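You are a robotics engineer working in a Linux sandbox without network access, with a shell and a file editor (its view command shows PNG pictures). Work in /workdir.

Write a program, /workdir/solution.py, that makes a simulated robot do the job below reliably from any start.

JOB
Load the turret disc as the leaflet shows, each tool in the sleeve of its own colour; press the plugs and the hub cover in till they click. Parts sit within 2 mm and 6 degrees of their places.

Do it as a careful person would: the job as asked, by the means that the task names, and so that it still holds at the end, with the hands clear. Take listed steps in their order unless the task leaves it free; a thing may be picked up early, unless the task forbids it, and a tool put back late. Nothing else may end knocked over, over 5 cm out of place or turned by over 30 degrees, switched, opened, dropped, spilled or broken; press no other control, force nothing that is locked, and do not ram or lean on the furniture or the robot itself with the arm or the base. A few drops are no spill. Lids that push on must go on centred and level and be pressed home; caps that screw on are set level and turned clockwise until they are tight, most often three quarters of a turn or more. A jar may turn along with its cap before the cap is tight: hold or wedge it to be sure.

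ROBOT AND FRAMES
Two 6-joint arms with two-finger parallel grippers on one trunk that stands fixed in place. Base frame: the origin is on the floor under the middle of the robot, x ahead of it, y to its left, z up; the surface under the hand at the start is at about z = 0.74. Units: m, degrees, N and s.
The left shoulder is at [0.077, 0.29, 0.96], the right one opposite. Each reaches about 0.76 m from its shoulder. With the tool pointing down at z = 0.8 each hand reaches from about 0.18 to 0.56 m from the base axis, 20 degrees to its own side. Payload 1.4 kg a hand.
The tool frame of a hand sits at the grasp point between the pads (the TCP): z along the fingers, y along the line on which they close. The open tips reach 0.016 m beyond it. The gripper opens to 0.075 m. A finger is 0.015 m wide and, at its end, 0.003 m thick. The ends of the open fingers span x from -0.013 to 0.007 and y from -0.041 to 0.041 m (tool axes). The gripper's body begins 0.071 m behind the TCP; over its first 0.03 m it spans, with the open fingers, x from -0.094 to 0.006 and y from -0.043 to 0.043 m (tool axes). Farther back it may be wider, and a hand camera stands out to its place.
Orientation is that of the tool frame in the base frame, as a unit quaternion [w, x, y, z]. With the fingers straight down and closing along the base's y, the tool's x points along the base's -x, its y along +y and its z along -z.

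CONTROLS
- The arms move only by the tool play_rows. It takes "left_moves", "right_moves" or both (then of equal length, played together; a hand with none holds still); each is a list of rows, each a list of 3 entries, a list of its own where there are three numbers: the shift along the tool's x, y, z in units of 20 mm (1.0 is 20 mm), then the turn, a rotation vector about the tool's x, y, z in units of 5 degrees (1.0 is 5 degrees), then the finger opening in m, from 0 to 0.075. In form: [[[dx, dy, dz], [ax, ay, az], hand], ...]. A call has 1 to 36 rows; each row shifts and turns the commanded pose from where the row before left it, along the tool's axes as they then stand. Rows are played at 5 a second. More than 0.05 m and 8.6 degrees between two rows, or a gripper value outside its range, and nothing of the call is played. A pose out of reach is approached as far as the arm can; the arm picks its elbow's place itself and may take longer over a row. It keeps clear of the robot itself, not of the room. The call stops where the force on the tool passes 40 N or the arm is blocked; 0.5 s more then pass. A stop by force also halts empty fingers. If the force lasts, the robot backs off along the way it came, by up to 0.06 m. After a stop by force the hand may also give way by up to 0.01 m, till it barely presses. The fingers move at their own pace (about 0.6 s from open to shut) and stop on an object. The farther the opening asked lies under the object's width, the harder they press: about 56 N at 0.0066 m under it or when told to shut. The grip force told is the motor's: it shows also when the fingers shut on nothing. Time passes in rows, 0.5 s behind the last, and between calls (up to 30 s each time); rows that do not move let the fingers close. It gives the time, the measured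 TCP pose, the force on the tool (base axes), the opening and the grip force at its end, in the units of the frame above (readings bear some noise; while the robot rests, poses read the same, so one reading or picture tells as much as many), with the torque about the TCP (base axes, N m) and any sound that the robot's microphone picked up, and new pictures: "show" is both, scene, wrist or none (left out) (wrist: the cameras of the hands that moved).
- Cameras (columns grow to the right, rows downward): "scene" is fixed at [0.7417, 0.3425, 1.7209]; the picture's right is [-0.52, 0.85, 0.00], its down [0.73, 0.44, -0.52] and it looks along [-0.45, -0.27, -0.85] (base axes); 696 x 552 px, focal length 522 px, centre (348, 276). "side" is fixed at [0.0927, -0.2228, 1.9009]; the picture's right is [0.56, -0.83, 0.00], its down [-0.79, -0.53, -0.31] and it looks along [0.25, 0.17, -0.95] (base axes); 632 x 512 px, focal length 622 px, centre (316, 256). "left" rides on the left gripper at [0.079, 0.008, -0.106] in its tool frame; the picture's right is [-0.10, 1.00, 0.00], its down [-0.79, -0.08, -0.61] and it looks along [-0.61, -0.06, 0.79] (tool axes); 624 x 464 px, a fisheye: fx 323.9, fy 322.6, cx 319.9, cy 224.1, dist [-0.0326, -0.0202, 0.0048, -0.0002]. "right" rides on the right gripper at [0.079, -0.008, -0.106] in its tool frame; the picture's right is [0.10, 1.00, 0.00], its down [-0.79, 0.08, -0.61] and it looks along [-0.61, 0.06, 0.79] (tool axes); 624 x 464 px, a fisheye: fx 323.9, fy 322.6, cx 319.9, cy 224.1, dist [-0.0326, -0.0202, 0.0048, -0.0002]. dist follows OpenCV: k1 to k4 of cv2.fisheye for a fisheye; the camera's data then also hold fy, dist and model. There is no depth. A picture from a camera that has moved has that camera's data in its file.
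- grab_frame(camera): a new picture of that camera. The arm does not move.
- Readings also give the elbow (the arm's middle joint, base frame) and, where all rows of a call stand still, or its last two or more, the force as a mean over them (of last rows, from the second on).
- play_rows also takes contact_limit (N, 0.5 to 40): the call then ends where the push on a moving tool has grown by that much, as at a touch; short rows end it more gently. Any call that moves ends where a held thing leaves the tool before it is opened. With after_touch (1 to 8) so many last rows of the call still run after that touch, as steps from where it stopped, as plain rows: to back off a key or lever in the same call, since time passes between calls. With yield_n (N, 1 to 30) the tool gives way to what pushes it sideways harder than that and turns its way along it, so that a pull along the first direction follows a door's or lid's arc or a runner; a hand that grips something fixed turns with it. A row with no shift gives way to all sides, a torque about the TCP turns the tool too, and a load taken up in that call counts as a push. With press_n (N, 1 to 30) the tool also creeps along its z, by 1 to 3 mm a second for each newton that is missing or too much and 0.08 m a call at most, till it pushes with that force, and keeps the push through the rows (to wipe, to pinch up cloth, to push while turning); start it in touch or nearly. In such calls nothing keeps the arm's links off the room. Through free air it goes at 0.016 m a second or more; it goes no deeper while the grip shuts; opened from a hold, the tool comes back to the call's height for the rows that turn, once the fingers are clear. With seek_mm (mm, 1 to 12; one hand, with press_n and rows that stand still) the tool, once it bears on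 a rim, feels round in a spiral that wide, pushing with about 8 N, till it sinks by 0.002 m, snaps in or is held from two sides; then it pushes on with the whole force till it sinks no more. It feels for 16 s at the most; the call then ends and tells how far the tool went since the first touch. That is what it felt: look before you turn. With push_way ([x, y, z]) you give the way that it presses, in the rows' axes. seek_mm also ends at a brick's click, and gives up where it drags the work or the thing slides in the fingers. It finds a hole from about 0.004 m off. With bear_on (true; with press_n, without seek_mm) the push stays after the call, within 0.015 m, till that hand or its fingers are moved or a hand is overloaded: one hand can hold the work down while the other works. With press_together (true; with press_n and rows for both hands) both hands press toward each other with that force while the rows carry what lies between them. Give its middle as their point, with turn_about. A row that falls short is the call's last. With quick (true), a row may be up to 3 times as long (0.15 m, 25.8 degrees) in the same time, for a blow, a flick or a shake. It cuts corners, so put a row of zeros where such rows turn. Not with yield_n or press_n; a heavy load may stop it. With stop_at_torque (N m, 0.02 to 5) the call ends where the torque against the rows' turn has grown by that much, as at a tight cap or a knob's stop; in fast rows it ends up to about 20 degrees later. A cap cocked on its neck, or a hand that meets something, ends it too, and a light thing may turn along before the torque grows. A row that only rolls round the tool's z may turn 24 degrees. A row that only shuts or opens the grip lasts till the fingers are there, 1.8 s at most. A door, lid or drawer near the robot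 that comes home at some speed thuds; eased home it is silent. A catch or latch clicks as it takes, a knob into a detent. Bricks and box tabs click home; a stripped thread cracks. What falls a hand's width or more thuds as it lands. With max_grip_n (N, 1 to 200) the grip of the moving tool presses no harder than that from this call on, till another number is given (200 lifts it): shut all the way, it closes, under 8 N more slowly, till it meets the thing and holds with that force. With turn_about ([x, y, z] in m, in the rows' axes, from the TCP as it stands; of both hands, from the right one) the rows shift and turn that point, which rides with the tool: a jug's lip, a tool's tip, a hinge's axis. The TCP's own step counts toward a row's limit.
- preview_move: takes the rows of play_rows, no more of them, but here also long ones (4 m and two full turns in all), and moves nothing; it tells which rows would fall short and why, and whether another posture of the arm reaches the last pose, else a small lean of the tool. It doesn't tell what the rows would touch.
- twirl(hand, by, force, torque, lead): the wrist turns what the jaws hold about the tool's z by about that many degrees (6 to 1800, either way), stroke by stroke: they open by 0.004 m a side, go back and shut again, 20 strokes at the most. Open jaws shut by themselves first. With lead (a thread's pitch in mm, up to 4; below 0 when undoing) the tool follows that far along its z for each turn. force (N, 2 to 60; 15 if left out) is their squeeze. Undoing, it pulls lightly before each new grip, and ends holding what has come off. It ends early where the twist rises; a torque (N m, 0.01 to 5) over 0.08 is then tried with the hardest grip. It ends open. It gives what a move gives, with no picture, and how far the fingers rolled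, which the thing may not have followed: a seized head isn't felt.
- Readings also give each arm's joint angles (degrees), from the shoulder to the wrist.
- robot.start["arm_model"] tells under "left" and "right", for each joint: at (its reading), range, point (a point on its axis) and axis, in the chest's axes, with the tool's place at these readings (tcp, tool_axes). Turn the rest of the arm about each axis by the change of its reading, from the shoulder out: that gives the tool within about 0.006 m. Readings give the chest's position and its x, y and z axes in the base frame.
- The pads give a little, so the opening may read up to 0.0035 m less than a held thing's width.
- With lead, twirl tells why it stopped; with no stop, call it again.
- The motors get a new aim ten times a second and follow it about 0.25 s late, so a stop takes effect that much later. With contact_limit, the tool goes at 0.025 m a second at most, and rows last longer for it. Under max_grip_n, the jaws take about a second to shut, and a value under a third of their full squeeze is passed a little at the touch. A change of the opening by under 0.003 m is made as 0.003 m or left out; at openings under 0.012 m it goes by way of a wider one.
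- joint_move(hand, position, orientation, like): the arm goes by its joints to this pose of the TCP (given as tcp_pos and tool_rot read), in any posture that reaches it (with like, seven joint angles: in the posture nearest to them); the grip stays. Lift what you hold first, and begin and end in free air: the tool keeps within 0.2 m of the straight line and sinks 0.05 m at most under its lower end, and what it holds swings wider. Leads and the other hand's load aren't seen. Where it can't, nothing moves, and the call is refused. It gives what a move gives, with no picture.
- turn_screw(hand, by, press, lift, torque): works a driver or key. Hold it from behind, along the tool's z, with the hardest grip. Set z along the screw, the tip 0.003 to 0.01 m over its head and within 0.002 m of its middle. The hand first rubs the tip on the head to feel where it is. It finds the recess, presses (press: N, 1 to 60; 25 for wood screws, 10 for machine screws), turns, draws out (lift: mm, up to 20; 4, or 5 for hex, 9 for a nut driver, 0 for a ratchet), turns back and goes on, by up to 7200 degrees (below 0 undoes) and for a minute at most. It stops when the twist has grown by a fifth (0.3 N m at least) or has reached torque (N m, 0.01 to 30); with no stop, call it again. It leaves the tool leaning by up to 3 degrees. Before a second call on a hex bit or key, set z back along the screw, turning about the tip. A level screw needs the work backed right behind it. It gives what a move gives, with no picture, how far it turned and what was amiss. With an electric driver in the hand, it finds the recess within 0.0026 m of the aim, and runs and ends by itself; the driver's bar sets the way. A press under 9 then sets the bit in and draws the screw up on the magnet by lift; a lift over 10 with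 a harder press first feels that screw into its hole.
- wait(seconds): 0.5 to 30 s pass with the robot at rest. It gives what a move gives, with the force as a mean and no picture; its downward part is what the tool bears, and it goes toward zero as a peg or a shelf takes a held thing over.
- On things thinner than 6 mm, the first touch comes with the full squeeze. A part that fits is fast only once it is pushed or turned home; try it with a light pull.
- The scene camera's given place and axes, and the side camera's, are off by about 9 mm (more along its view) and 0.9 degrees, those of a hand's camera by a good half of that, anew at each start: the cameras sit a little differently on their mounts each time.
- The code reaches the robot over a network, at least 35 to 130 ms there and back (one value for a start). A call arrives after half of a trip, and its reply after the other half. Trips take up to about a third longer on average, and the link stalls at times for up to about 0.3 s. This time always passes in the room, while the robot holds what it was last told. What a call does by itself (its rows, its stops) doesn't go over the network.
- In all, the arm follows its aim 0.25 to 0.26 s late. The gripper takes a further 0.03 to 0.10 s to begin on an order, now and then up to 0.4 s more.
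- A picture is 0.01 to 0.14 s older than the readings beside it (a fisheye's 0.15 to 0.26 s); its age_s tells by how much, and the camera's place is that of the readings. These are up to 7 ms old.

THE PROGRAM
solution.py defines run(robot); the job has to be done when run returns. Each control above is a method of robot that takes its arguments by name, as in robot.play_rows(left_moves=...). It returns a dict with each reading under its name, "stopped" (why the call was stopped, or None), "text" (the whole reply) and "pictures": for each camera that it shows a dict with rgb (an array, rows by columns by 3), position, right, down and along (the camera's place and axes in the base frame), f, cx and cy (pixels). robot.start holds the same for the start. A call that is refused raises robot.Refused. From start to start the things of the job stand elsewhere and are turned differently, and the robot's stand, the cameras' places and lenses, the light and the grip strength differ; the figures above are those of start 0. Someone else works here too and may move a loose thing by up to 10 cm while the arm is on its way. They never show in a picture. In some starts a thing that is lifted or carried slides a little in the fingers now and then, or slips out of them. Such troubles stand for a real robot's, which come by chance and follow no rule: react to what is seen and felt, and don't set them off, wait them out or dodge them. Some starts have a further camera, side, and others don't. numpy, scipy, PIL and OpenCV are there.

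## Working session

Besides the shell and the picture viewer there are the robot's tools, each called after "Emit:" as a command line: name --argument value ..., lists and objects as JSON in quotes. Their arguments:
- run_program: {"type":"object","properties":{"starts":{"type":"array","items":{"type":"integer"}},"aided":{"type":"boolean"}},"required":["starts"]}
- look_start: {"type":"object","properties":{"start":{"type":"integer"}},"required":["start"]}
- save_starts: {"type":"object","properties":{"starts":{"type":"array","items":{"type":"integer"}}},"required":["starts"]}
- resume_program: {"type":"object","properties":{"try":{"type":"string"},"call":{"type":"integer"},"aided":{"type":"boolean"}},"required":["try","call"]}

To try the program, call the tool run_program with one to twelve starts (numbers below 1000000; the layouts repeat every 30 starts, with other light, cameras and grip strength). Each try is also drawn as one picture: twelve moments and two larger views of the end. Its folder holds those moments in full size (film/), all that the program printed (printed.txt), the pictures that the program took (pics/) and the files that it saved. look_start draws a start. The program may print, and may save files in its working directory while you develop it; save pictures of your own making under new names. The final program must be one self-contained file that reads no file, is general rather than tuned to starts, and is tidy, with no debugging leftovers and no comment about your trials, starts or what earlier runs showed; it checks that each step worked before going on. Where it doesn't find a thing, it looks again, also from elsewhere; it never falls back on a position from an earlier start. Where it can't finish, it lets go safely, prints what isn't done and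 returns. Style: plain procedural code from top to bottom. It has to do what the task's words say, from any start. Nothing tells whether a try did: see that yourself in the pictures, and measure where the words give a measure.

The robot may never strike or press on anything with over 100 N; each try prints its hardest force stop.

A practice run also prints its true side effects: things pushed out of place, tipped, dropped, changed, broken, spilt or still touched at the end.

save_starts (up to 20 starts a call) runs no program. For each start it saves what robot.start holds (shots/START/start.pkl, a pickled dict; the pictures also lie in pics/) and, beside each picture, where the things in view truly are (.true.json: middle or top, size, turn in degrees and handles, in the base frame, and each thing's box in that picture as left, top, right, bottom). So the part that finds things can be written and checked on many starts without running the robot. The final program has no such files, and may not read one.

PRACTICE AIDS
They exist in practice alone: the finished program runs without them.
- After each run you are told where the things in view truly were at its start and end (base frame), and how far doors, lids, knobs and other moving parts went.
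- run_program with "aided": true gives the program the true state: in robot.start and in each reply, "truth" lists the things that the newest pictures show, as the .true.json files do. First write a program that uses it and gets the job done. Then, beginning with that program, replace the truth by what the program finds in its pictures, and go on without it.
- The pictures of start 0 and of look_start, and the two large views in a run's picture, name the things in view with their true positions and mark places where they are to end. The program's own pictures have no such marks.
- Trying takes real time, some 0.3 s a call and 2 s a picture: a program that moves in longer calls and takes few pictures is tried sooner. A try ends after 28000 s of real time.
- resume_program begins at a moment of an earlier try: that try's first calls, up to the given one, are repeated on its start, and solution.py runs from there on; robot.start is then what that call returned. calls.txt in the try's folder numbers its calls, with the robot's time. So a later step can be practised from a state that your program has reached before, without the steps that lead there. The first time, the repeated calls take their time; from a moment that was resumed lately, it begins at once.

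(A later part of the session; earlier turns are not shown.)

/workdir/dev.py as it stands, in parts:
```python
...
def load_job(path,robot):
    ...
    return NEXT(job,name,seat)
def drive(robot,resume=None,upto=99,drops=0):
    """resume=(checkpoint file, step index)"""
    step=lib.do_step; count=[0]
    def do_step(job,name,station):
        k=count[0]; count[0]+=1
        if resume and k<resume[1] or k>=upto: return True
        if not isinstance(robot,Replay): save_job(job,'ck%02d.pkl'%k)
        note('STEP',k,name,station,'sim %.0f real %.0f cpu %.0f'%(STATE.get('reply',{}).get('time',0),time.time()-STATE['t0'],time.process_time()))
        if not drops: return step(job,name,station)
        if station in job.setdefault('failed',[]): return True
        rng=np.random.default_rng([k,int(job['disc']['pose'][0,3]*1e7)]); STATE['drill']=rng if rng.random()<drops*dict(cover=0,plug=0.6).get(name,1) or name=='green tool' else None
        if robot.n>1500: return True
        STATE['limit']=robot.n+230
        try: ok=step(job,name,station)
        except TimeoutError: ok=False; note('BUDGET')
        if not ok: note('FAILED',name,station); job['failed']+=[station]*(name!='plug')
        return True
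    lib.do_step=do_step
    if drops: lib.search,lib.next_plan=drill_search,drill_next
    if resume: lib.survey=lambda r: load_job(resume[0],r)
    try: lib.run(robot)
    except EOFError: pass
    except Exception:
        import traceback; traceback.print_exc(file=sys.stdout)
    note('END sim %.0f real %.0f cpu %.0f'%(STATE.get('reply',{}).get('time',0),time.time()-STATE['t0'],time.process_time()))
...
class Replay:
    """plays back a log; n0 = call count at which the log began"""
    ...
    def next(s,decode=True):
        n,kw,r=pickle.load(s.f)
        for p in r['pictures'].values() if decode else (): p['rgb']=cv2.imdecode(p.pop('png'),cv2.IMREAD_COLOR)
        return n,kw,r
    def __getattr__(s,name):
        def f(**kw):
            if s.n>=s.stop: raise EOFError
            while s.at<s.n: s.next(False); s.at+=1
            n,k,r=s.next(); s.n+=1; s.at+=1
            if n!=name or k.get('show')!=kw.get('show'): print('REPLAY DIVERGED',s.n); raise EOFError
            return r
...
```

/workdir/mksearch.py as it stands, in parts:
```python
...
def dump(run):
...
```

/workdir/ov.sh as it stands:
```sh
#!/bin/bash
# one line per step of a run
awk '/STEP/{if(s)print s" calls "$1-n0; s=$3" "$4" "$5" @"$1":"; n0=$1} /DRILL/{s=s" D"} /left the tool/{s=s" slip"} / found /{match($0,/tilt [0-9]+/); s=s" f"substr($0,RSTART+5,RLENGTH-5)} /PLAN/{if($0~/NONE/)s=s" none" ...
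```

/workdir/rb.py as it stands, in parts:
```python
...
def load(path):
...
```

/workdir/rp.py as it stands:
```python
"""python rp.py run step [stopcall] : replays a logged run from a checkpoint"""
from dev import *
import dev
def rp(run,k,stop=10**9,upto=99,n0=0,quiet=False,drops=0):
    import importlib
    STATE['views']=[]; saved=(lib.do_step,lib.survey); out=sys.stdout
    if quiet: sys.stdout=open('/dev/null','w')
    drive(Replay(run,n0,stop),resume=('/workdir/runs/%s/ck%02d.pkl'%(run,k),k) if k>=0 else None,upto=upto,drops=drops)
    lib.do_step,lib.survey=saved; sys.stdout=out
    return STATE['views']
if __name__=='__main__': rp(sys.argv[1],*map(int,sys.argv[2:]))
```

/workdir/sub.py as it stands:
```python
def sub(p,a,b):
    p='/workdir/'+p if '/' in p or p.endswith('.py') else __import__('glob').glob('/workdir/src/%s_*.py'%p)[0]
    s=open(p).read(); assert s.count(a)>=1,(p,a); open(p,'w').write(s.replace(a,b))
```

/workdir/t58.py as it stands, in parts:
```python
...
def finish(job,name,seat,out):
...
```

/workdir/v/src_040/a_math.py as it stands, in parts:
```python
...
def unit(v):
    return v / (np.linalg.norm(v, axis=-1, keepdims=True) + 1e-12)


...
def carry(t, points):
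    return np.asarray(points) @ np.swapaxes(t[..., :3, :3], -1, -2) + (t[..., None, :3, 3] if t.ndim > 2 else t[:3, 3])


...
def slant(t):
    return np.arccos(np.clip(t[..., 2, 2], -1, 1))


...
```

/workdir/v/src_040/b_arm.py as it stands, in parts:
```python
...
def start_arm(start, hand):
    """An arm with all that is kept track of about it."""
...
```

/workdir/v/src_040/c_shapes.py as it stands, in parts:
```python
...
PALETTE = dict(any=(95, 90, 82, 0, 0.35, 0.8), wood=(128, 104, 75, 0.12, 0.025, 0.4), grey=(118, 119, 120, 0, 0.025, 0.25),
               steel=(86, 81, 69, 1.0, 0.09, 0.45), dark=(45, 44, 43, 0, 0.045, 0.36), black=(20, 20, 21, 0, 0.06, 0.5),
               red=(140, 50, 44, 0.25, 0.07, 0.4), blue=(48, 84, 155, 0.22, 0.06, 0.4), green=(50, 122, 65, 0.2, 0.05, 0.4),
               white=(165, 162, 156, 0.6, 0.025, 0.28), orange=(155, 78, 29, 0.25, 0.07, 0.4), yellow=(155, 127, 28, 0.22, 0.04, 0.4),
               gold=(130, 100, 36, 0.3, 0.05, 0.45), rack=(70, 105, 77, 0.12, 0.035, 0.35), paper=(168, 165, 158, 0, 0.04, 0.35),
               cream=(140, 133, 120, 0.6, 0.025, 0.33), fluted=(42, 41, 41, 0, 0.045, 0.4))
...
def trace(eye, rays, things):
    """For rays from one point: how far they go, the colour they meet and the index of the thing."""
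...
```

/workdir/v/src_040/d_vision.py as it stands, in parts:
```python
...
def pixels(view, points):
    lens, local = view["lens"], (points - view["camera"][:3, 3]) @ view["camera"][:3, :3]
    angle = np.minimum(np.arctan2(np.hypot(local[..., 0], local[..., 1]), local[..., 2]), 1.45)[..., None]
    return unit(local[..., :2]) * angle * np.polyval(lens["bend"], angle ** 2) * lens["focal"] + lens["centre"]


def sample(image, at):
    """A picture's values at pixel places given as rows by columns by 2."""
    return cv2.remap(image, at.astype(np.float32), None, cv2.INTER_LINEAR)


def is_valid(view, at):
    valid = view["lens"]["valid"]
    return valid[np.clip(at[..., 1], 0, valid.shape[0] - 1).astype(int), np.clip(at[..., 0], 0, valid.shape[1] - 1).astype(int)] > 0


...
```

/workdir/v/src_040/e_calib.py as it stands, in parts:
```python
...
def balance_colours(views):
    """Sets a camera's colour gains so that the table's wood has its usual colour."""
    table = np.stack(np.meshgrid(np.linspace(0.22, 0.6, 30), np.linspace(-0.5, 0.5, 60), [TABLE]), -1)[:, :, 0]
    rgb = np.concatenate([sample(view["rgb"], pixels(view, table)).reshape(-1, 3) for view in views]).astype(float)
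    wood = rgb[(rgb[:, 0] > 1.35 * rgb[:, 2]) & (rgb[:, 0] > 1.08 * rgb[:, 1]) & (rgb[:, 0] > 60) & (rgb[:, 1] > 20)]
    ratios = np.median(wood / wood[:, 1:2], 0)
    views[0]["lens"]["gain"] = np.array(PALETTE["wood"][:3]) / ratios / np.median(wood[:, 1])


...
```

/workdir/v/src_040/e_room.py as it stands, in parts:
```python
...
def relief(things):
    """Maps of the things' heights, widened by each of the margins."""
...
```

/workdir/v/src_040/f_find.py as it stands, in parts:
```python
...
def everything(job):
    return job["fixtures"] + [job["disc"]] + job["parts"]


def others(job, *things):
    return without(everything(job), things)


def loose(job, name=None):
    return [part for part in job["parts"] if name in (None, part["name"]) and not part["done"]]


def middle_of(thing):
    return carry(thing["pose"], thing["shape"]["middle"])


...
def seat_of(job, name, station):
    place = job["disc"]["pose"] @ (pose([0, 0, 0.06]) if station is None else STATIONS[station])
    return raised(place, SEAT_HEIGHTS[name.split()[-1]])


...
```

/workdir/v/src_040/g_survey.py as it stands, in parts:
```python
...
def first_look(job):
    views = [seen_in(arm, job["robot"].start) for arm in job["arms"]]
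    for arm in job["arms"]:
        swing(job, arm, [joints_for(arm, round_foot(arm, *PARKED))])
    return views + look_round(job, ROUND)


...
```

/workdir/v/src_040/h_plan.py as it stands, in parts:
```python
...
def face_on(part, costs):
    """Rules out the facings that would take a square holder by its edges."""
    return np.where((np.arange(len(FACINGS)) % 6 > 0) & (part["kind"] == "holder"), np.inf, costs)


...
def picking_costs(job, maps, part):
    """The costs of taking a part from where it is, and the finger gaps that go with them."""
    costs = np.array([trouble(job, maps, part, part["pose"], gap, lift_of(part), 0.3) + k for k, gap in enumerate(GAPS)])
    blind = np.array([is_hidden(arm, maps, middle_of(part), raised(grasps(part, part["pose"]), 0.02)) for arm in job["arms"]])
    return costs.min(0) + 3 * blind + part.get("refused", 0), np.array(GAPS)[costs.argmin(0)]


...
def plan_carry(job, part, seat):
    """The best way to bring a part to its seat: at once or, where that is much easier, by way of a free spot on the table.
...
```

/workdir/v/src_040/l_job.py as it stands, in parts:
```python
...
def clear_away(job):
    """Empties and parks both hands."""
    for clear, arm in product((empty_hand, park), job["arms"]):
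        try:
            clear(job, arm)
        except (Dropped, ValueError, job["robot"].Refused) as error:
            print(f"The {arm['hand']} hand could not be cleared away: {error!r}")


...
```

```bash
cd /workdir; export OMP_NUM_THREADS=1 OPENBLAS_NUM_THREADS=1; cat > t83.py <<'E'
"""rectified leaflet from the survey views of a run"""
from rp import *
import dev
run=sys.argv[1]
got={}
S=lib.survey
def sv(r):
    got['job']=S(r); raise EOFError
lib.survey=sv
dev.drive(dev.Replay(run,0,22))
job=got['job']; L=[t for t in job['fixtures'] if t['name']=='leaflet'][0]
u,v=np.meshgrid(np.linspace(220,-220,1100),np.linspace(1.03,-0.03,780))
P=carry(L['pose'],np.stack([151*v,u,3+260*v],-1)/1000)
best=[]
for view in job['views']:
    at=pixels(view,P); ok=is_valid(view,at); d=np.linalg.norm(P-view['camera'][:3,3],axis=2)
    far=trace(view['camera'][:3,3],unit(P[::10,::10]-view['camera'][:3,3]).reshape(-1,3),view['hand'])[0].reshape(78,110)
    ok&=cv2.resize((far>1).astype(np.uint8),(1100,780),interpolation=0)>0
    area=np.abs(np.cross(np.gradient(at,axis=0),np.gradient(at,axis=1)))
    best.append((area*ok,cv2.remap(view['rgb'],at.astype(np.float32),None,cv2.INTER_CUBIC)))
k=np.argmax([b[0] for b in best],0)
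img=np.take_along_axis(np.array([b[1] for b in best]),k[None,...,None],0)[0]
cv2.imwrite('v/l.png',img[...,::-1])
E
python t83.py 040_start158 2>&1 | tail -3
```

```text
  22 END sim 51 real 25 cpu 25
/workdir/t83.py:19: DeprecationWarning: Arrays of 2-dimensional vectors are deprecated. Use arrays of 3-dimensional vectors instead. (deprecated in NumPy 2.0)
  area=np.abs(np.cross(np.gradient(at,axis=0),np.gradient(at,axis=1)))
```

View /workdir/v/l.png

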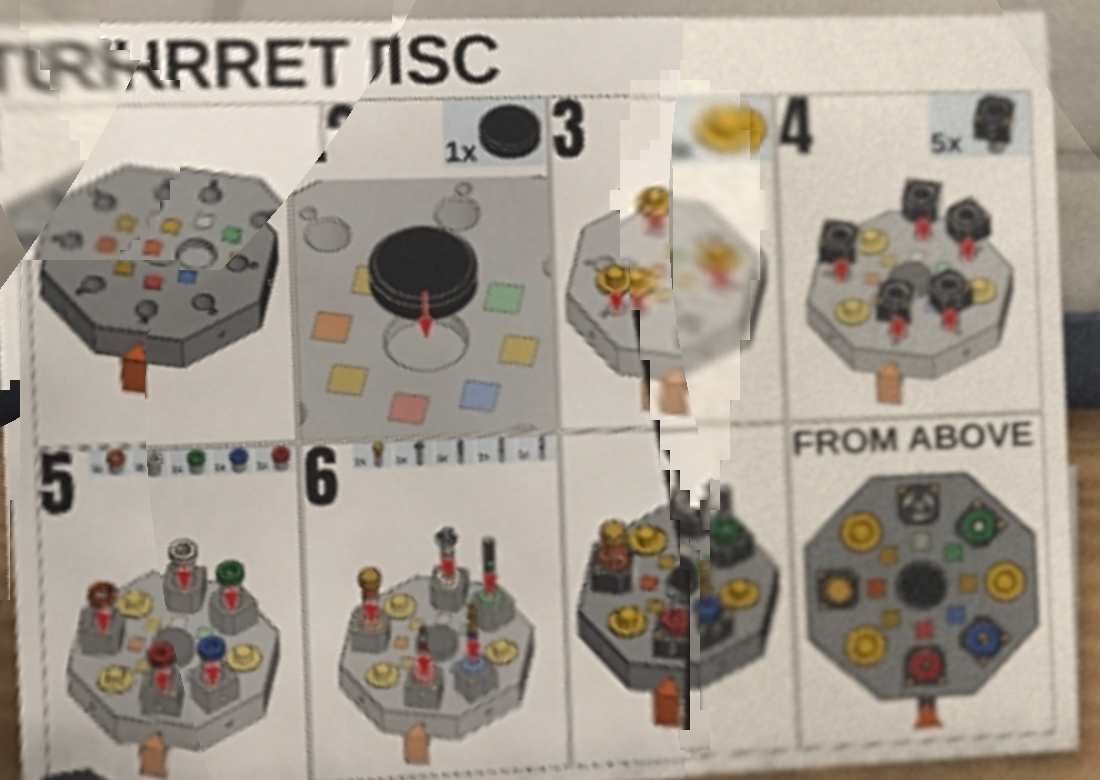

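```bash
cd /workdir; export OMP_NUM_THREADS=1 OPENBLAS_NUM_THREADS=1; (timeout 560 python t61.py 1000 1100 > v/a.txt 2>&1 &) ; timeout 560 python t61.py 1100 1200 > v/b.txt 2>&1; sleep 5; cat v/a.txt v/b.txt | wc -l; cat v/a.txt v/b.txt | grep -E "FAIL|SHOVE.*SHOVE.*SHOVE" | cut -c1-200
```

```text
119
1041 L26 red tool 90 [ 0.58 -0.35] h97 OK 29s SHOVE c65 | SHOVE c63 | SHOVE c57 | r c16.8 l-58 w32>-58
1122 L23 blue tool 90 [ 0.52 -0.24] h84 OK 61s SHOVE c59 | SHOVE c57 | SHOVE c56 | LAY r c41.5 l-82 w7>5 | r c10.0 l-40 w48>-40
1124 L26 holder 90 [0.76 0.39] h0 FAIL 89s SHOVE c72 | SHOVE c69 | SHOVE c69 | SHOVE c69 | SHOVE c68 | SHOVE c69 | SHOVE c68 | SHOVE c69 | SHOVE c68 | SHOVE c69
1127 L3 green tool 90 [ 0.59 -0.4 ] h-78 OK 50s SHOVE c73 | SHOVE c69 | SHOVE c67 | BLOCKER red tool r c0.4 l14 w14>14 | LAY r c45.5 l122 w31>33 | l c14.4 l62 w-25>61
1136 L14 blue tool 90 [ 0.47 -0.19] h-85 OK 66s SHOVE c75 | SHOVE c61 | SHOVE c57 | r c16.1 l-40 w50>-40 g
```

```bash
cd /workdir; for r in runs/03[0456]_* runs/040_* runs/02[78]_*; do [ -f $r/out.txt ] && ./ov.sh $(basename $r) | grep slip | sed "s/^/$(basename $r) /" | cut -c1-150; done
```

```text
030_start27 4 holder 4 @118: P slip f0 P calls 40
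034_start124 10 green sleeve @370: P P slip c f180 S f82 c f82 S P calls 116
034_start125 4 holder 4 @114: P slip f0 P calls 47
034_start125 7 holder 6 @233: P slip f0 P calls 49
034_start125 9 white sleeve @307: P slip ? c ? c c c c c c none c ? ? c c c c c c none c ? ? c c c c c c none calls 196
035_start130 7 holder 6 @211: P slip f90 c f90 P calls 53
035_start141 5 holder 3 @227: S slip f0 S P calls 72
036_start145 8 holder 0 @278: S slip f90 c f90 S P calls 75
036_start152 16 green tool @436: P slip ? f90 c f90 none shove f90 c f90 P STOP f4 f90 f0 c f0 c f90 c f0 P calls 166
040_start154 5 holder 3 @221: S slip f90 c f90 S P calls 69
040_start161 12 orange sleeve @370: P slip f82 c f82 P slip f82 c f82 none shove f82 c f82 P calls 100
027_start7 14 white tool @387: P slip f0 P calls 59
028_start19 12 orange sleeve @472: P slip f0 P calls 48
028_start22 5 holder 3 @144: P slip f0 P calls 39
028_start22 9 white sleeve @271: S P slip ? ? none ? f93 S ? ? none ? ? none calls 151
028_start25 4 holder 4 @120: P slip f90 S P calls 63
028_start26 6 holder 1 @194: P slip f18 P STOP calls 48
028_start26 9 white sleeve @352: P slip f0 P f92 none f82 none f93 none calls 43
```

```bash
cd /workdir; export OMP_NUM_THREADS=1 OPENBLAS_NUM_THREADS=1; sed -n 1,45p src/c_shapes.py; cat > t84.py <<'E'
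from dev import *
import glob
class U(pickle.Unpickler):
    def persistent_load(s,i): return None
W=[]
for f in sorted(glob.glob('runs/0[34]*/ck00.pkl')):
    try: j=U(open(f,'rb')).load()
    except Exception as e: continue
    for a in j['arms']: W.append(np.array(PALETTE['wood'][:3])/a['lens']['gain'])
W=np.array(W); print(len(W))
for n,x in (('R',W[:,0]),('G',W[:,1]),('R/G',W[:,0]/W[:,1]),('R/B',W[:,0]/W[:,2])): print(n,np.percentile(x,[0,2,10,50,90,98,100]).round(2))
E
python t84.py
```

```text
# ---------------------------------------------------------------- shapes (sizes in mm, origin at the foot)

TABLE = 0.74
# Red, green and blue once the wood is balanced, then the spreads of saturation, hue and brightness.
PALETTE = dict(any=(95, 90, 82, 0, 0.35, 0.8), wood=(128, 104, 75, 0.12, 0.025, 0.4), grey=(118, 119, 120, 0, 0.025, 0.25),
               steel=(86, 81, 69, 1.0, 0.09, 0.45), dark=(45, 44, 43, 0, 0.045, 0.36), black=(20, 20, 21, 0, 0.06, 0.5),
               red=(140, 50, 44, 0.25, 0.07, 0.4), blue=(48, 84, 155, 0.22, 0.06, 0.4), green=(50, 122, 65, 0.2, 0.05, 0.4),
               white=(165, 162, 156, 0.6, 0.025, 0.28), orange=(155, 78, 29, 0.25, 0.07, 0.4), yellow=(155, 127, 28, 0.22, 0.04, 0.4),
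               gold=(130, 100, 36, 0.3, 0.05, 0.45), rack=(70, 105, 77, 0.12, 0.035, 0.35), paper=(168, 165, 158, 0, 0.04, 0.35),
               cream=(140, 133, 120, 0.6, 0.025, 0.33), fluted=(42, 41, 41, 0, 0.045, 0.4))
COLOURS = tuple(PALETTE)
# The colours of the disc's stations, counterclockwise from the pointer. Yellow ones take plugs.
LABELS = ("red", "blue", "yellow", "green", "white", "yellow", "orange", "yellow")
STATIONS = pose([0, 0, 0.06]) @ spin(2, np.pi + np.arange(8) * np.pi / 4) @ pose([0.085, 0, 0])
# The kinds of part in the leaflet's order, and how high a seated one's foot is over the disc's face (m).
SEAT_HEIGHTS = dict(cover=-0.008, plug=-0.012, holder=-0.036, sleeve=0.008, tool=0.0065)
# The tools by the colour of their bands, with the widths of their shanks; and where the racks have sockets.
SHANKS = dict(white=16, orange=20, green=14, red=10, blue=12)
SOCKETS = dict(holder=("holder rack", [(x, y, 6) for x in (-36.3, 36.3) for y in (-74.5, 0, 74.5)]),
               sleeve=("tool rack", [(-29, y, 12) for y in range(-110, 110, 54)]),
               tool=("tool rack", [(31, y, 4) for y in range(-110, 110, 54)]))


def solid(colour, corners, spacing=3.0):
    """A convex solid: its planes, and short pieces of its edges with the two faces that meet there."""
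    hull = ConvexHull(np.array(corners) / 1000)
    facet, corner = np.nonzero(hull.neighbors > np.arange(len(hull.neighbors))[:, None])
    faces = hull.equations[np.stack([facet, hull.neighbors[facet, corner]], 1), :3]
    a, b = (hull.points[hull.simplices[facet, (corner + k) % 3]] for k in (1, 2))
    count = np.maximum(1, np.round(np.linalg.norm(b - a, axis=1) * 1000 / spacing)).astype(int)
    count *= (faces[:, 0] * faces[:, 1]).sum(1) < 0.99999
    edge = np.repeat(np.arange(len(count)), count)
    piece = (b - a)[edge] / count[edge, None]
    middle = (hull.min_bound + hull.max_bound) / 2
    return dict(colour=COLOURS.index(colour), corners=hull.points, planes=np.unique(hull.equations.round(7), axis=0),
                middle=middle, radius=np.linalg.norm(hull.points - middle, axis=1).max(), volume=hull.volume,
                points=a[edge] + piece * (np.arange(len(edge)) - (np.cumsum(count) - count)[edge] + 0.5)[:, None],
                pieces=piece, faces=faces[edge])


def turned(colour, *profile, at=(0, 0)):
    """A round solid from pairs of diameter and height."""
    sides = 32 if profile[0][0] > 18 else 16
140
R [108.07 111.73 122.87 141.12 162.92 187.48 209.24]
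G [ 83.    92.    99.   111.   130.1  149.88 164.  ]
R/G [1.11 1.18 1.2  1.25 1.3  1.33 1.42]
R/B [1.4  1.56 1.66 1.77 1.91 2.04 2.28]
```

```bash
cd /workdir; cat src/f_find.py
```

```text
# ---------------------------------------------------------------- finding things

PARTS = ["cover"] + ["plug"] * 3 + ["holder"] * 5 + [colour + kind for kind in (" sleeve", " tool") for colour in SHANKS]


def everything(job):
    return job["fixtures"] + [job["disc"]] + job["parts"]


def others(job, *things):
    return without(everything(job), things)


def loose(job, name=None):
    return [part for part in job["parts"] if name in (None, part["name"]) and not part["done"]]


def middle_of(thing):
    return carry(thing["pose"], thing["shape"]["middle"])


def is_within(place, low, high):
    return (place[:2] > low).all() and (place[:2] < high).all()


def is_over(thing, place):
    corners, local = thing["shape"]["corners"], carry(inverse(thing["pose"]), place)
    return ((local > corners.min(0)) & (local < corners.max(0)))[..., :2].all(-1)


def seat_of(job, name, station):
    place = job["disc"]["pose"] @ (pose([0, 0, 0.06]) if station is None else STATIONS[station])
    return raised(place, SEAT_HEIGHTS[name.split()[-1]])


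def sockets(job, name):
    """The poses in which a part of this name may stand in its rack or in the seat that is being filled."""
    rack_name, places = SOCKETS.get(name.split()[-1], ("", []))
    racks = [rack["pose"] for rack in job["fixtures"] if rack["name"] == rack_name]
    seats = [seat_of(job, *job["step"])] if job["step"] and job["step"][0] == name else []
    return [rack @ pose(np.array(at) / 1000) @ spin(2, np.pi) for rack in racks for at in places] + seats


def settle(thing, views, scene, reach=10, blur=1.2):
    """Slides and turns a thing on its support till it suits the pictures, and rates it."""
    turn = 0.15 if thing["kind"] in ("holder", "rack", "leaflet") or slant(thing["pose"]) > 0.2 else 1e-4
    result = fit([thing], views, scene, [0.01, 0.01, 1e-4, 1e-4, 1e-4, turn], reach, pose(middle_of(thing)), blur)
    colours, share = agreement(thing, views, scene)[0], result["share"]
    thing.update(colours=colours, share=share, rating=colours + share * result["amount"] / (result["amount"] + 8))
    return thing


def best_first(things):
    return sorted(things, key=lambda thing: -thing["rating"])


def find_platform(job, views):
    """Refits the robot's platform. Of two edges that suit, the outer one is the table's."""
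    table, platform, _ = job["fixtures"]
    places = pose(np.outer(np.linspace(-0.02, 0.02, 5), [1, 0, 0])) @ platform["pose"] @ spin(2, heading(table["pose"]))
    trials = [settle(dict(platform, pose=place), views, others(job, platform)) for place in places]
    job["fixtures"][1] = max(trials, key=lambda trial: min(trial["share"], 0.36) - 1.5 * trial["pose"][0, 3])
    note("platform", mm(job["fixtures"][1]["pose"][:2, 3]), "%.2f" % job["fixtures"][1]["share"])  #dev


def find_fixtures(job, views, low, high):
    """Finds the two racks and the leaflet in a region, or finds them anew if they have shifted."""
    chart = make_chart(views, job["fixtures"][:3] + [job["disc"]], low, high, 0.006)
    for name, widest in (("tool rack", 90), ("holder rack", 90), ("leaflet", 40)):
        known = [thing for thing in job["fixtures"] if thing["name"] == name]
        if all(is_within(middle_of(thing), low, high) for thing in known):
            scene = others(job, *known)
            least = max([0.6] + [settle(dict(thing), views, scene, 4, 1.5)["rating"] + 0.1 for thing in known])
            places = sweep(chart, SHAPES[name], pose([0, 0, TABLE]), np.arange(-widest, widest, 5) * DEG, 3)
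            found = best_first(settle(make_thing(name, place), views, scene, 12, 1.5) for place in places)
            if found and found[0]["rating"] > least:
                note("  fixture", name, mm(found[0]["pose"][:3, 3]), "%.2f > %.2f" % (found[0]["rating"], least)) if known else 0  #dev
                job["fixtures"] = without(job["fixtures"], known) + found[:1]


def nearest_views(views, place, count):
    """The pictures that show a place best."""
    def worth(view):
        offset = place - view["camera"][:3, 3]
        far = trace(view["camera"][:3, 3], unit(offset)[None], view["hand"])[0][0]
        return is_valid(view, pixels(view, place)) * (0.3 + (far > 1)) / np.linalg.norm(offset)
    return [view for view in sorted(views, key=worth)[-count:] if worth(view) > 0]


def is_known(job, thing):
    """Whether a loose part has been found at this thing's place already."""
    return any(np.linalg.norm((middle_of(thing) - middle_of(part))[:2]) < 0.022 for part in loose(job))


def is_in_reach(job, place):
    return min(np.linalg.norm((place - arm["base"])[:2]) for arm in job["arms"]) < 0.72 and not any(
        is_over(thing, place) for thing in job["fixtures"] if thing["name"] == "leaflet")


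def is_free_table(job, place):
    table, _, *standing = job["fixtures"]
    taken = any(is_over(thing, place) for thing in standing) or distance(pose(place), job["disc"]["pose"]) < 0.11
    return is_over(table, place) and is_in_reach(job, place) and not taken


def best_fit(name, places, views, scene):
    return best_first(settle(make_thing(name, place), views, scene) for place in places)[0]


def turned_round(place, angles):
    return place @ spin(2, np.array(angles) * DEG)


def is_likely(job, thing):
    return thing["rating"] > 0.7 and thing["share"] > 0.5 and is_in_reach(job, middle_of(thing))


def standing_candidates(job, chart, views, name, count):
    """Rated guesses at parts of one name that stand upright on the table, in a rack or in a seat."""
    turns = np.arange(0, 90, 30) * DEG if name == "holder" else [0.0]
    places = [place for place in sweep(chart, SHAPES[name], pose([0, 0, TABLE]), turns) if is_free_table(job, place[:3, 3])]
    low, high = chart["grid"][0, 0, :2], chart["grid"][-1, -1, :2]
    for place in places[:2 * count + 2] + [socket for socket in sockets(job, name) if is_within(socket[:, 3], low, high)]:
        near, scene = nearest_views(views, carry(place, SHAPES[name]["middle"]), 6), everything(job)
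        if agreement(make_thing(name, place), near, scene)[0] > -0.25:
            for angles in ((0, 45), (0, 22, 45, 67)) if name == "holder" else ():
                place = best_fit(name, turned_round(place, angles), near, scene)["pose"]
            yield best_fit(name, turned_round(place, (0, 90, 180, 270) if name == "holder" else [0]), near, scene)


TUMBLES = np.concatenate([spin(2, np.arange(count) * 2 * np.pi / count) @ spin(1, tilt * DEG)
                          for tilt, count in ((0, 1), (22, 8), (45, 14), (67, 20), (87, 30), (110, 20), (135, 14), (158, 8), (180, 1))])
ON_CHAMFER = spin(2, np.arange(24) * 15 * DEG) @ spin(1, np.pi / 2) @ spin(2, 135 * DEG)


def colour_peaks(chart, colour, size):
    """The points in space at which a patch of this colour and size may be, the likeliest first."""
    levels, shifts, patches = TABLE + np.arange(1, 21) * 0.006, ((0, 0), (2, 0), (-2, 0), (0, 2), (0, -2)), []
    for *_, behind, tints in chart["views"]:
        votes = np.min([support(tints, colour, np.roll(behind, shift, (0, 1))) for shift in shifts], 0)
        patches.append(cv2.dilate(np.maximum(votes, 0), np.ones((3, 3))))
    cube = np.dstack([gather(chart, patches, level) ** 3 for level in levels])
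    cube = gaussian_filter(cube, size / 4 / np.array([chart["cell"], chart["cell"], 0.006]), mode="constant")
    peaks = sorted(np.argwhere((cube == maximum_filter(cube, 9)) & (cube > 0.01)), key=lambda peak: -cube[tuple(peak)])
    return [chart["grid"][i, j] + levels[k] * UP for i, j, k in peaks]


def gap_under(form, places, ground):
    """How high a shape floats at these poses; what stands well above a point of it counts as a wall beside it."""
    points = carry(places, form["points"])
    gaps = points[..., 2] - under(ground, points)
    return np.where(gaps > -0.007, gaps, points[..., 2] - TABLE).min(-1)


def rested(thing, ground):
    """Two poses for a fitted thing: rolled level as it leans, and rocked on till it rests on what is under it."""
    form, turn = thing["shape"], thing["pose"][:3, :3]
    bearing, tilt = np.arctan2(turn[1, 2], turn[0, 2]), slant(thing["pose"])
    roll = heading(inverse(spin(2, bearing) @ spin(1, tilt)) @ thing["pose"]) * (thing["kind"] == "holder")
    step = np.pi / 4 if abs(np.cos(2 * roll)) < 0.4 else np.pi / 2
    roll = np.round(roll / step) * step if np.sin(tilt) > 0.5 else roll
    rocks, balance = np.linspace(-50, 50, 201) * DEG, form["balance"]
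    places = pose(carry(thing["pose"], balance)) @ spin(2, bearing) @ spin(1, tilt + rocks) @ spin(2, roll) @ pose(-balance)
    gaps = gap_under(form, places, ground)
    rest = np.where(gaps == maximum_filter(gaps, 21), np.abs(rocks), 9).argmin()
    return places[100], raised(places[rest], -gaps[rest])


def marking(name):
    """The colour by which a part is searched for, and the corners of what has that colour."""
    form = SHAPES[name]
    colour = next(part["colour"] for part in form["solids"] if COLOURS[part["colour"]] not in form["unmarked"])
    return colour, np.concatenate([part["corners"] for part in form["solids"] if part["colour"] == colour])


def tumbled_guesses(name, places, views, scene, ground):
    """The part at those of these poses that are near the ground, the likeliest first and none much like another."""
    gaps, chosen = gap_under(SHAPES[name], places, ground), []
    guesses = [make_thing(name, place) for place in raised(places, -gaps)[np.abs(gaps) < 0.014]]
    for guess in sorted(guesses, key=lambda guess: -agreement(guess, views, scene)[0]):
        if all(guess["pose"][:3, 2] @ other["pose"][:3, 2] < np.cos(20 * DEG) for other in chosen):
            chosen.append(guess)
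    return chosen


def tumbled_fit(job, views, name, peak):
    """The best guess at a part that lies or leans in any way with its colour near a point, or None."""
    form, scene, near, marked = SHAPES[name], everything(job), nearest_views(views, peak, 5), marking(name)[1]
    ground, trials = cv2.erode(relief(scene)[..., 0], np.ones((3, 3))), []
    anchor = (marked.min(0) + marked.max(0)) / 2
    for stances, point, count in ((TUMBLES, anchor, 9), (TUMBLES, form["middle"], 9), (ON_CHAMFER, anchor, 3))[:2 + (name == "holder")]:
        for thing in tumbled_guesses(name, pose(peak) @ stances @ pose(-point), near[-3:], scene, ground)[:count]:
            for reach in (18, 6):
                fit([thing], near, scene, [0.008, 0.008, 0.004, 0.2, 0.2, 0.2], reach, pose(middle_of(thing)), 1.2)
            trials += [(settle(make_thing(name, place), near, scene), doubt) for place, doubt in zip(rested(thing, ground), (0.1, 0))]
    finals = [(best_fit(name, turned_round(thing["pose"], (0, 90, 180, 270) if name == "holder" else [0]), near, scene), doubt)
              for thing, doubt in sorted(trials, key=lambda trial: trial[1] - trial[0]["rating"])[:3]]
    return max(finals, key=lambda trial: trial[0]["rating"] - trial[1])[0] if finals else None


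def fallen_candidates(job, chart, views, name, count):
    """Rated guesses at parts of one name, in any stance."""
    colour, marked = marking(name)
    peaks = [peak for peak in colour_peaks(chart, colour, np.ptp(marked[:, 0])) if is_in_reach(job, peak)]
    return filter(None, [tumbled_fit(job, views, name, peak) for peak in peaks[:count + 2]])


def fits_poorly(thing):
    return thing["rating"] < 1.1 or thing["share"] < 0.66


def second_opinion(job, views, thing):
    """A part that seems to stand but fits poorly may in truth lie or lean."""
    if not fits_poorly(thing) or slant(thing["pose"]) > 0.01:
        return thing
    other = tumbled_fit(job, views, thing["name"], carry(thing["pose"], marking(thing["name"])[1].mean(0)))
    return other if other and other["rating"] > thing["rating"] + 0.15 else thing


def upside_down(part):
    middle = pose(part["shape"]["middle"])
    return part["pose"] @ middle @ spin(1, np.pi) @ inverse(middle)


def streakiness(place, views):
    """How finely streaked the upper shaft of a tool at this pose is: flutes are, a shank with its broad highlights is not."""
    total = 0
    for view in views:
        across = unit(np.cross(place[:3, 2], view["camera"][:3, 3] - place[:3, 3]))
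        points = carry(place, np.linspace(0.062, 0.092, 21)[:, None, None] * UP) + np.linspace(-0.005, 0.005, 13)[:, None] * across
        patch = np.log(sample(view["rgb"], pixels(view, points)).mean(2) + 8)
        total += np.abs(np.diff(patch, 3, 1)).mean() + 2 * np.abs(np.diff(patch, 2, 0)).mean()
    return total


def missing_parts(job):
    names = list(PARTS)
    for part in job["parts"]:
        names.remove(part["name"])
    return names


def find_parts(job, views, low, high):
    """Searches a region for the parts that are missing: the bulky ones first, so that they are not taken for tools.

    Returns the places of the best guesses that were too weak to be taken."""
    weak = []
    for guess in (standing_candidates, fallen_candidates):
        for tools in (False, True):
            names = [name for name in missing_parts(job) if name.endswith("tool") == tools]
            chart = names and make_chart(views, everything(job), low, high)
            candidates = [thing for name in dict.fromkeys(names) for thing in guess(job, chart, views, name, names.count(name))]
            job.setdefault("candidates", []).extend(candidates)  #dev
            weak += [thing for thing in candidates if thing["rating"] > 0.3 and not is_likely(job, thing)]
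            for thing in best_first(candidates):
                if is_likely(job, thing) and thing["name"] in missing_parts(job) and not is_known(job, thing):
                    job["parts"].append(second_opinion(job, views, thing))
                    thing = job["parts"][-1]; job["candidates"].append(thing)  #dev
                    note("  found", thing["name"], mm(thing["pose"][:3, 3]), "tilt %.0f rating %.2f share %.2f" % (slant(thing["pose"]) / DEG, thing["rating"], thing["share"]), true_state(thing)) if len(names) < 5 else 0  #dev
    return [middle_of(thing) for thing in best_first(weak) if thing["name"] in missing_parts(job)]
```

```bash
cd /workdir; export OMP_NUM_THREADS=1 OPENBLAS_NUM_THREADS=1; cat > t85.py <<'E'
"""table colour samples of every logged survey -> v/wood.pkl"""
from dev import *
import dev,glob
lib.note=lambda *a:None; lib.note_reply=lambda *a:None
out={}
for d in sorted(glob.glob('runs/0[34]*/ck00.pkl'))+['runs/039_start182/x']:
    run=d.split('/')[1]
    try:
        r=Replay(run,0,22); arms=[start_arm(r.start,h) for h in HANDS]
        job=dict(robot=r,arms=arms,parts=[],doubted=[],dropped=[],step=None,clicked=False); views=first_look(job)
    except Exception as e: print(run,repr(e)); continue
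    table=np.stack(np.meshgrid(np.linspace(0.22,0.6,30),np.linspace(-0.5,0.5,60),[TABLE]),-1)[:,:,0]
    for a in arms: out[run,a['hand']]=np.concatenate([sample(v['rgb'],pixels(v,table)).reshape(-1,3) for v in views if v['arm'] is a])
pickle.dump(out,open('v/wood.pkl','wb')); print(len(out))
E
time python t85.py; cat > t86.py <<'E'
import pickle,numpy as np
D=pickle.load(open('v/wood.pkl','rb')); rows=[]
def est(w):
    r=np.median(w/w[:,1:2],0); return r[0],r[0]/r[2],np.median(w[:,1])
for k,rgb in D.items():
    rgb=rgb.astype(float)
    old=rgb[(rgb[:,0]>1.35*rgb[:,2])&(rgb[:,0]>1.08*rgb[:,1])&(rgb[:,0]>60)&(rgb[:,1]>20)]
    lit=rgb[rgb.min(1)>20]; warmth=lit[:,0]/lit[:,2]
    new=lit[warmth>0.8*np.percentile(warmth,80)]
    rows.append((k,est(old),est(new),len(new)/len(lit),len(old)/len(lit)))
rows.sort(key=lambda r:r[1][1])
for r in rows[:8]+rows[-4:]: print(r[0],np.round(r[1],3),np.round(r[2],3),'%.2f %.2f'%r[3:])
d=np.array([np.array(r[2])/r[1] for r in rows]); print(np.percentile(d,[0,5,50,95,100],axis=0).round(3)); print(np.percentile([r[3] for r in rows],[0,50,100]))
E
python t86.py
```

```text
030_start28 FileNotFoundError(2, 'No such file or directory')
140
('040_start157', 'left') [  1.124   1.402 126.   ] [  1.113   1.371 128.   ] 0.53 0.33
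('039_start190', 'right') [ 1.113  1.444 99.   ] [ 1.107  1.431 99.   ] 0.51 0.41
('036_start144', 'left') [  1.203   1.547 119.   ] [  1.201   1.543 118.   ] 0.44 0.41
('033_start80', 'left') [  1.179   1.568 117.   ] [  1.176   1.56  116.   ] 0.46 0.42
('036_start142', 'right') [  1.182   1.6   149.   ] [  1.181   1.598 149.   ] 0.53 0.51
('036_start142', 'left') [  1.178   1.601 123.   ] [  1.176   1.598 122.   ] 0.49 0.47
('034_start126', 'left') [  1.182   1.603 109.   ] [  1.178   1.592 109.   ] 0.45 0.41
('036_start153', 'left') [  1.186   1.609 130.   ] [  1.184   1.605 128.   ] 0.48 0.46
('036_start145', 'right') [  1.33    2.034 107.   ] [  1.333   2.043 108.   ] 0.45 0.48
('033_start64', 'right') [  1.336   2.053 100.   ] [  1.337   2.059 101.   ] 0.41 0.43
('040_start165', 'right') [  1.339   2.061 133.   ] [  1.346   2.086 138.   ] 0.50 0.58
('036_start145', 'left') [  1.419   2.283 117.   ] [  1.422   2.297 118.   ] 0.54 0.59
[[0.99  0.978 0.985]
 [0.999 0.997 0.991]
 [1.    1.    1.   ]
 [1.001 1.004 1.009]
 [1.005 1.012 1.038]]
[0.39189315 0.47822749 0.54460352]
real	0m17.705s
user	0m16.536s
sys	0m0.654s
```

```bash
cd /workdir; export OMP_NUM_THREADS=1 OPENBLAS_NUM_THREADS=1; python - <<'E'
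from sub import sub
sub('src/e_calib.py', """    wood = rgb[(rgb[:, 0] > 1.35 * rgb[:, 2]) & (rgb[:, 0] > 1.08 * rgb[:, 1]) & (rgb[:, 0] > 60) & (rgb[:, 1] > 20)]
""","""    lit = rgb[rgb.min(1) > 20]
    warmth = lit[:, 0] / lit[:, 2]
    wood = lit[warmth > 0.8 * np.percentile(warmth, 80)]
""")
sub('l','''except (Dropped, ValueError, job["robot"].Refused) as error:''','''except Exception as error:''')
sub('dev.py','''def drive(robot''','''class Over(BaseException): pass
def drive(robot''')
sub('dev.py','except EOFError: pass','except (EOFError,Over): pass')
sub('dev.py','if s.n>=s.stop: raise EOFError','if s.n>=s.stop: raise Over')
sub('dev.py',"print('REPLAY DIVERGED',s.n); raise EOFError","print('REPLAY DIVERGED',s.n); raise Over")
sub('dev.py',"        n,kw,r=pickle.load(s.f)\n","        try: n,kw,r=pickle.load(s.f)\n        except EOFError: raise Over\n")
E
python -c "from rp import *; import dev; dev.drive(dev.Replay('040_start157',0,22))" 2>&1 | tail; head -8 runs/040_start157/out.txt; ./lg.sh 039_start183 652 887 'travel|observe|confirm|grip|  down|dip|push|slide|closely|LOST|seated' 150 | head -70
```

```text
  22 platform (-1.7 3.0) 0.44
  22   found blue sleeve (403.2 -563.3 752.1) tilt 82 rating 1.26 share 0.76 
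  22 missing []
  22 STEP 0 cover None sim 51 real 32 cpu 33
  22 END sim 51 real 34 cpu 34
  22 platform (-1.7 3.0) 0.45
  22   found blue sleeve (403.2 -563.3 752.1) tilt 82 rating 1.26 share 0.76 
  22 missing []
  22 STEP 0 cover None sim 51 real 206 cpu 33
  24 PLAN cover None right c0.4 lean2 j456 -66,0,26>-33,-1,2 gap8 at (298.5 -232.7 740.1)
  24 travel right 1 0 1 6
  25   observe (-2.0 0.2 0.3) [0.0 -0.0 0.1] 0.69 538
  25   confirm cover (0.2 0.1 -0.0) 0.76 0.84
 652 STEP 14 white tool 4 sim 1352 real 1343 cpu 153
 656 PLAN white tool 4 left c8.2 lean44 j456 -67,-15,-10>-74,2,9 gap8 at (642.9 4.9 740.1)
 667 shut (0.2 0.7 3.1) width 27.1
 669 DRILL white tool (626.4 13.7 783.7)
 677 missing ['white tool']
 693 found white tool (616.6 33.7 748.0) tilt 85 rating 1.32 share 0.72 TRUE off (2.7 -20.0 0.4) tilt 85
 697 found white tool (616.2 34.1 748.0) tilt 85 rating 1.36 share 0.73 TRUE off (3.1 -20.4 0.4) tilt 85
 697 missing []
 697 in the way [] 
 697 PLAN white tool 4 NONE
 700 SHOVE left c65.7 way120 lean41 j3-6 -55,-63,-21,-44 tip(10.5 -18.2 6.8) at (657.4 55.2 751.9)
 711 shoved (-23.5 34.0 -7.0)
 712 shoved (-15.0 30.7 0.8)
 719 missing ['white tool']
 735 found white tool (616.1 33.8 748.4) tilt 86 rating 1.34 share 0.74 TRUE off (2.9 -20.6 -0.6) tilt 85
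 739 found white tool (616.2 33.9 748.1) tilt 85 rating 1.39 share 0.74 TRUE off (2.8 -20.7 -0.5) tilt 85
 739 missing []
 739 in the way [] 
 739 PLAN white tool 4 NONE
 739 SHOVE NONE
 745 missing ['white tool']
 761 found white tool (616.6 33.3 748.0) tilt 85 rating 1.33 share 0.72 TRUE off (2.7 -20.5 -0.5) tilt 85
 766 found white tool (616.2 33.8 748.0) tilt 85 rating 1.38 share 0.73 TRUE off (2.9 -20.7 -0.5) tilt 85
 766 missing []
 766 in the way [] 
 766 PLAN white tool 4 NONE
 769 SHOVE left c65.8 way105 lean50 j3-6 -48,-67,-37,-57 tip(5.4 -20.3 7.3) at (657.6 54.5 751.8)
 779 shoved (-8.3 30.4 0.9)
 780 shoved (-5.6 31.3 1.2)
 787 missing ['white tool']
 803 found white tool (609.8 47.1 748.0) tilt 85 rating 1.46 share 0.74 TRUE off (3.4 -20.6 -0.5) tilt 85
 808 found white tool (609.2 47.4 748.2) tilt 86 rating 1.52 share 0.74 TRUE off (3.7 -20.6 -0.5) tilt 85
 808 missing []
 808 in the way [] 
 808 PLAN white tool 4 NONE
 810 SHOVE left c64.5 way105 lean38 j3-6 -37,-68,-19,-68 tip(6.2 -23.2 5.5) at (646.5 74.9 751.9)
 819 shoved (-7.7 30.2 3.6)
 820 shoved (-5.7 29.8 6.0)
 827 found white tool (591.9 66.4 748.3) tilt 86 rating 1.35 share 0.72 TRUE off (4.8 -20.4 0.4) tilt 85
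 833 found white tool (591.7 66.2 748.1) tilt 85 rating 1.46 share 0.73 TRUE off (5.0 -20.2 0.4) tilt 85
 833 missing []
 835 in the way [] left c40.0 lean104 j456 -45,11,75>-62,-20,-82 gap4 at (591.7 66.2 748.1) STAGED (361.2 166.7)
 835 PLAN white tool 4 left c40.0 lean104 j456 -45,11,75>-62,-20,-82 gap4 at (591.7 66.2 748.1) STAGED (361.2 166.7)
 838 ! stopped in row 2 (left hand): the force on the tool passed its limit at 40 N (the readings are from after the stop); the commanded pose is now 
 840 in the way [] 
 840 PLAN white tool 4 NONE
 842 SHOVE left c64.7 way-165 lean33 j3-6 -46,-58,-19,-73 tip(43.5 11.6 -3.5) at (619.4 103.5 752.0)
 853 shoved (-29.4 -4.2 -1.8)
 854 shoved (-28.7 -5.3 -1.3)
 861 found white tool (575.2 56.0 748.0) tilt 85 rating 1.33 share 0.72 TRUE off (4.7 -19.2 -0.5) tilt 85
 866 found white tool (575.3 55.9 748.0) tilt 85 rating 1.48 share 0.74 TRUE off (4.6 -19.0 -0.5) tilt 85
 866 missing []
 868 in the way [] left c37.7 lean92 j456 -41,0,78>-63,-8,-76 gap8 at (575.3 55.9 748.0) STAGED (361.2 166.7)
 868 PLAN white tool 4 left c37.7 lean92 j456 -41,0,78>-63,-8,-76 gap8 at (575.3 55.9 748.0) STAGED (361.2 166.7)
 877 shut (0.0 0.2 -0.0) width 27.3
 887 BUDGET
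 887 FAILED white tool 4
 887 STEP 15 orange tool 6 sim 2234 real 2215 cpu 441
```

```bash
cd /workdir; export OMP_NUM_THREADS=1 OPENBLAS_NUM_THREADS=1; cat plot.py | head -30; cat t18.py | head -30; grep -n "not allowed" runs/039_start192/out.txt | wc -l;  grep -c "not allowed" runs/039_*/out.txt runs/040_*/out.txt | tr '\n' ' '
```

```text
import numpy as np, cv2
COL=[(200,0,0),(0,140,0),(0,0,220),(200,120,0),(160,0,160),(0,150,150),(0,0,0)]
def panel(series,title='',W=300,H=220,lim=None,line=False):
    im=np.full((H,W,3),255,np.uint8); X=np.concatenate([s[0] for s in series]); Y=np.concatenate([s[1] for s in series])
    x0,x1,y0,y1=lim or (np.nanmin(X),np.nanmax(X)+1e-9,np.nanmin(Y),np.nanmax(Y)+1e-9)
    f=lambda x,y:(int(8+(x-x0)/(x1-x0)*(W-16)),int(H-8-(y-y0)/(y1-y0)*(H-28)))
    cv2.line(im,f(x0,0),f(x1,0),(200,200,200)); cv2.line(im,f(0,y0),f(0,y1),(200,200,200)); cv2.rectangle(im,(0,0),(W-1,H-1),(150,150,150))
    for k,(x,y) in enumerate(series):
        p=[f(a,b) for a,b in zip(x,y) if np.isfinite(a+b)]
        for q in p: cv2.circle(im,q,2,COL[k%7],-1)
        if line: cv2.polylines(im,[np.array(p)],False,COL[k%7])
    cv2.putText(im,'%s x%.3g..%.3g y%.3g..%.3g'%(title,x0,x1,y0,y1),(3,13),0,0.36,(0,0,0)); return im
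def grid(ims,cols,out='/workdir/v/m.png'):
    H=max(i.shape[0] for i in ims);W=max(i.shape[1] for i in ims); o=np.zeros((H*((len(ims)+cols-1)//cols),W*min(cols,len(ims)),3),np.uint8)
    for k,i in enumerate(ims): o[k//cols*H:k//cols*H+i.shape[0],k%cols*W:k%cols*W+i.shape[1]]=i
    cv2.imwrite(out,o[...,::-1])
from dev import *
import os
def desc(job,p):
    a=p['arm']; T=p['part']['pose']@p['grasp']; q0=readings_for(a,T)/DEG; G=p['goal']@p['grasp']; q1=readings_for(a,G)/DEG
    return '%s c%.1f l%d w%d>%d j56 %d,%d>%d,%d%s'%(a['hand'][0],p['cost'],round(LEANS[p['choice'][1]]/DEG),np.arccos(min(1,-T[2,2]))/DEG*-np.sign(T[2,0]),np.arccos(min(1,-G[2,2]))/DEG*-np.sign(G[2,0]),q0[4],q0[5],q1[4],q1[5],' g' if p['gap']<0.006 else '')
def getjob(s):
    job=pickle.load(open('lay/job%d.pkl'%s,'rb'))
    for t in everything(job): t['shape']=SHAPES[t['name']]
    return job
def legs(job,c,seat):
    out=[]
    for leg in range(4):
        p=min((plan_carry(job,x,seat) for x in c),key=lambda p:p['cost'])
        if np.isinf(p['cost']): out.append('NO WAY %s'%p['part']['pose'][:2,3]); p['part']['pose']=seat; break
        out.append(desc(job,p)); p['part']['pose']=p['goal']; c=[p['part']]
        if not p['staged']: break
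    return p,out
if __name__=='__main__':
  for s in map(int,sys.argv[1:]):
    job=getjob(s); t=time.time(); print('== layout',s,job['disc']['pose'][:2,3])
    for name,k in STEPS:
        seat=seat_of(job,name,k); c=[p for p in job['parts'] if p['name']==name and not p['done']]
        if not c: continue
        p,out=legs(job,c,seat); p['part']['done']=True
        if len(out)>1 or p['cost']>float(os.environ.get('V',0)): print('  %-14s'%name,k,' | '.join(out))
    print('  %.0f s'%(time.time()-t))
2
runs/039_start182/out.txt:0 runs/039_start183/out.txt:0 runs/039_start185/out.txt:11 runs/039_start187/out.txt:7 runs/039_start190/out.txt:6 runs/039_start192/out.txt:2 runs/039_start202/out.txt:3 runs/039_start206/out.txt:0 runs/040_start154/out.txt:0 runs/040_start155/out.txt:0 runs/040_start156/out.txt:0 runs/040_start157/out.txt:0 runs/040_start158/out.txt:0 runs/040_start159/out.txt:0 runs/040_start160/out.txt:0 runs/040_start161/out.txt:0 runs/040_start162/out.txt:0 runs/040_start163/out.txt:0 runs/040_start164/out.txt:0 runs/040_start165/out.txt:0 
```

```bash
cd /workdir; export OMP_NUM_THREADS=1 OPENBLAS_NUM_THREADS=1; cat > t87.py <<'E'
"""top view of a checkpoint + costs for the loose parts of a name"""
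from t58 import *
class R: pass
job=load_job(sys.argv[1],R()); name=sys.argv[2]; st=int(sys.argv[3]); job['step']=(name,st)
m=relief(everything(job))[...,0]; im=np.clip((m-TABLE)/0.13*255,0,255).astype(np.uint8)[250:620,250:950][::-1,::-1]
cv2.imwrite('v/m.png',cv2.applyColorMap(cv2.resize(im,None,fx=1.6,fy=1.6,interpolation=0),cv2.COLORMAP_TURBO))
seat=seat_of(job,name,st)
for p in loose(job,name):
    P=p['pose']; maps=relief(others(job,p)); here,_=picking_costs(job,maps,p)
    print(middle_of(p).round(3),'axis',np.arctan2(P[1,2],P[0,2])/DEG//1,'slant',slant(P)/DEG//1,'here',face_on(p,here).min(),here.min(),'carry',plan_carry(job,p,seat)['cost'])
    maps=relief(job['fixtures']+[job['disc']]); print('  alone',face_on(p,picking_costs(job,maps,p)[0]).min())
    maps=relief([]); c=face_on(p,picking_costs(job,maps,p)[0]); print('  empty',c.min(), np.isfinite(c).sum())
out=[]; finish(job,name,seat,out); print(out)
E
python t87.py runs/039_start192/ck07.pkl holder 6
```

```text
[0.247 0.21  0.765] axis 159.0 slant 89.0 here inf 0.11046257362881645 carry inf
  alone inf
  empty inf 0
[0.259 0.303 0.765] axis 167.0 slant 90.0 here inf 0.1271673838978216 carry inf
  alone inf
  empty inf 0
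['SHOVE c29', 'SHOVE c28', 'SHOVE c29', 'SHOVE c28', 'SHOVE c29', 'SHOVE c28', 'SHOVE c29', 'SHOVE c28', 'SHOVE c29', 'SHOVE c28']
```

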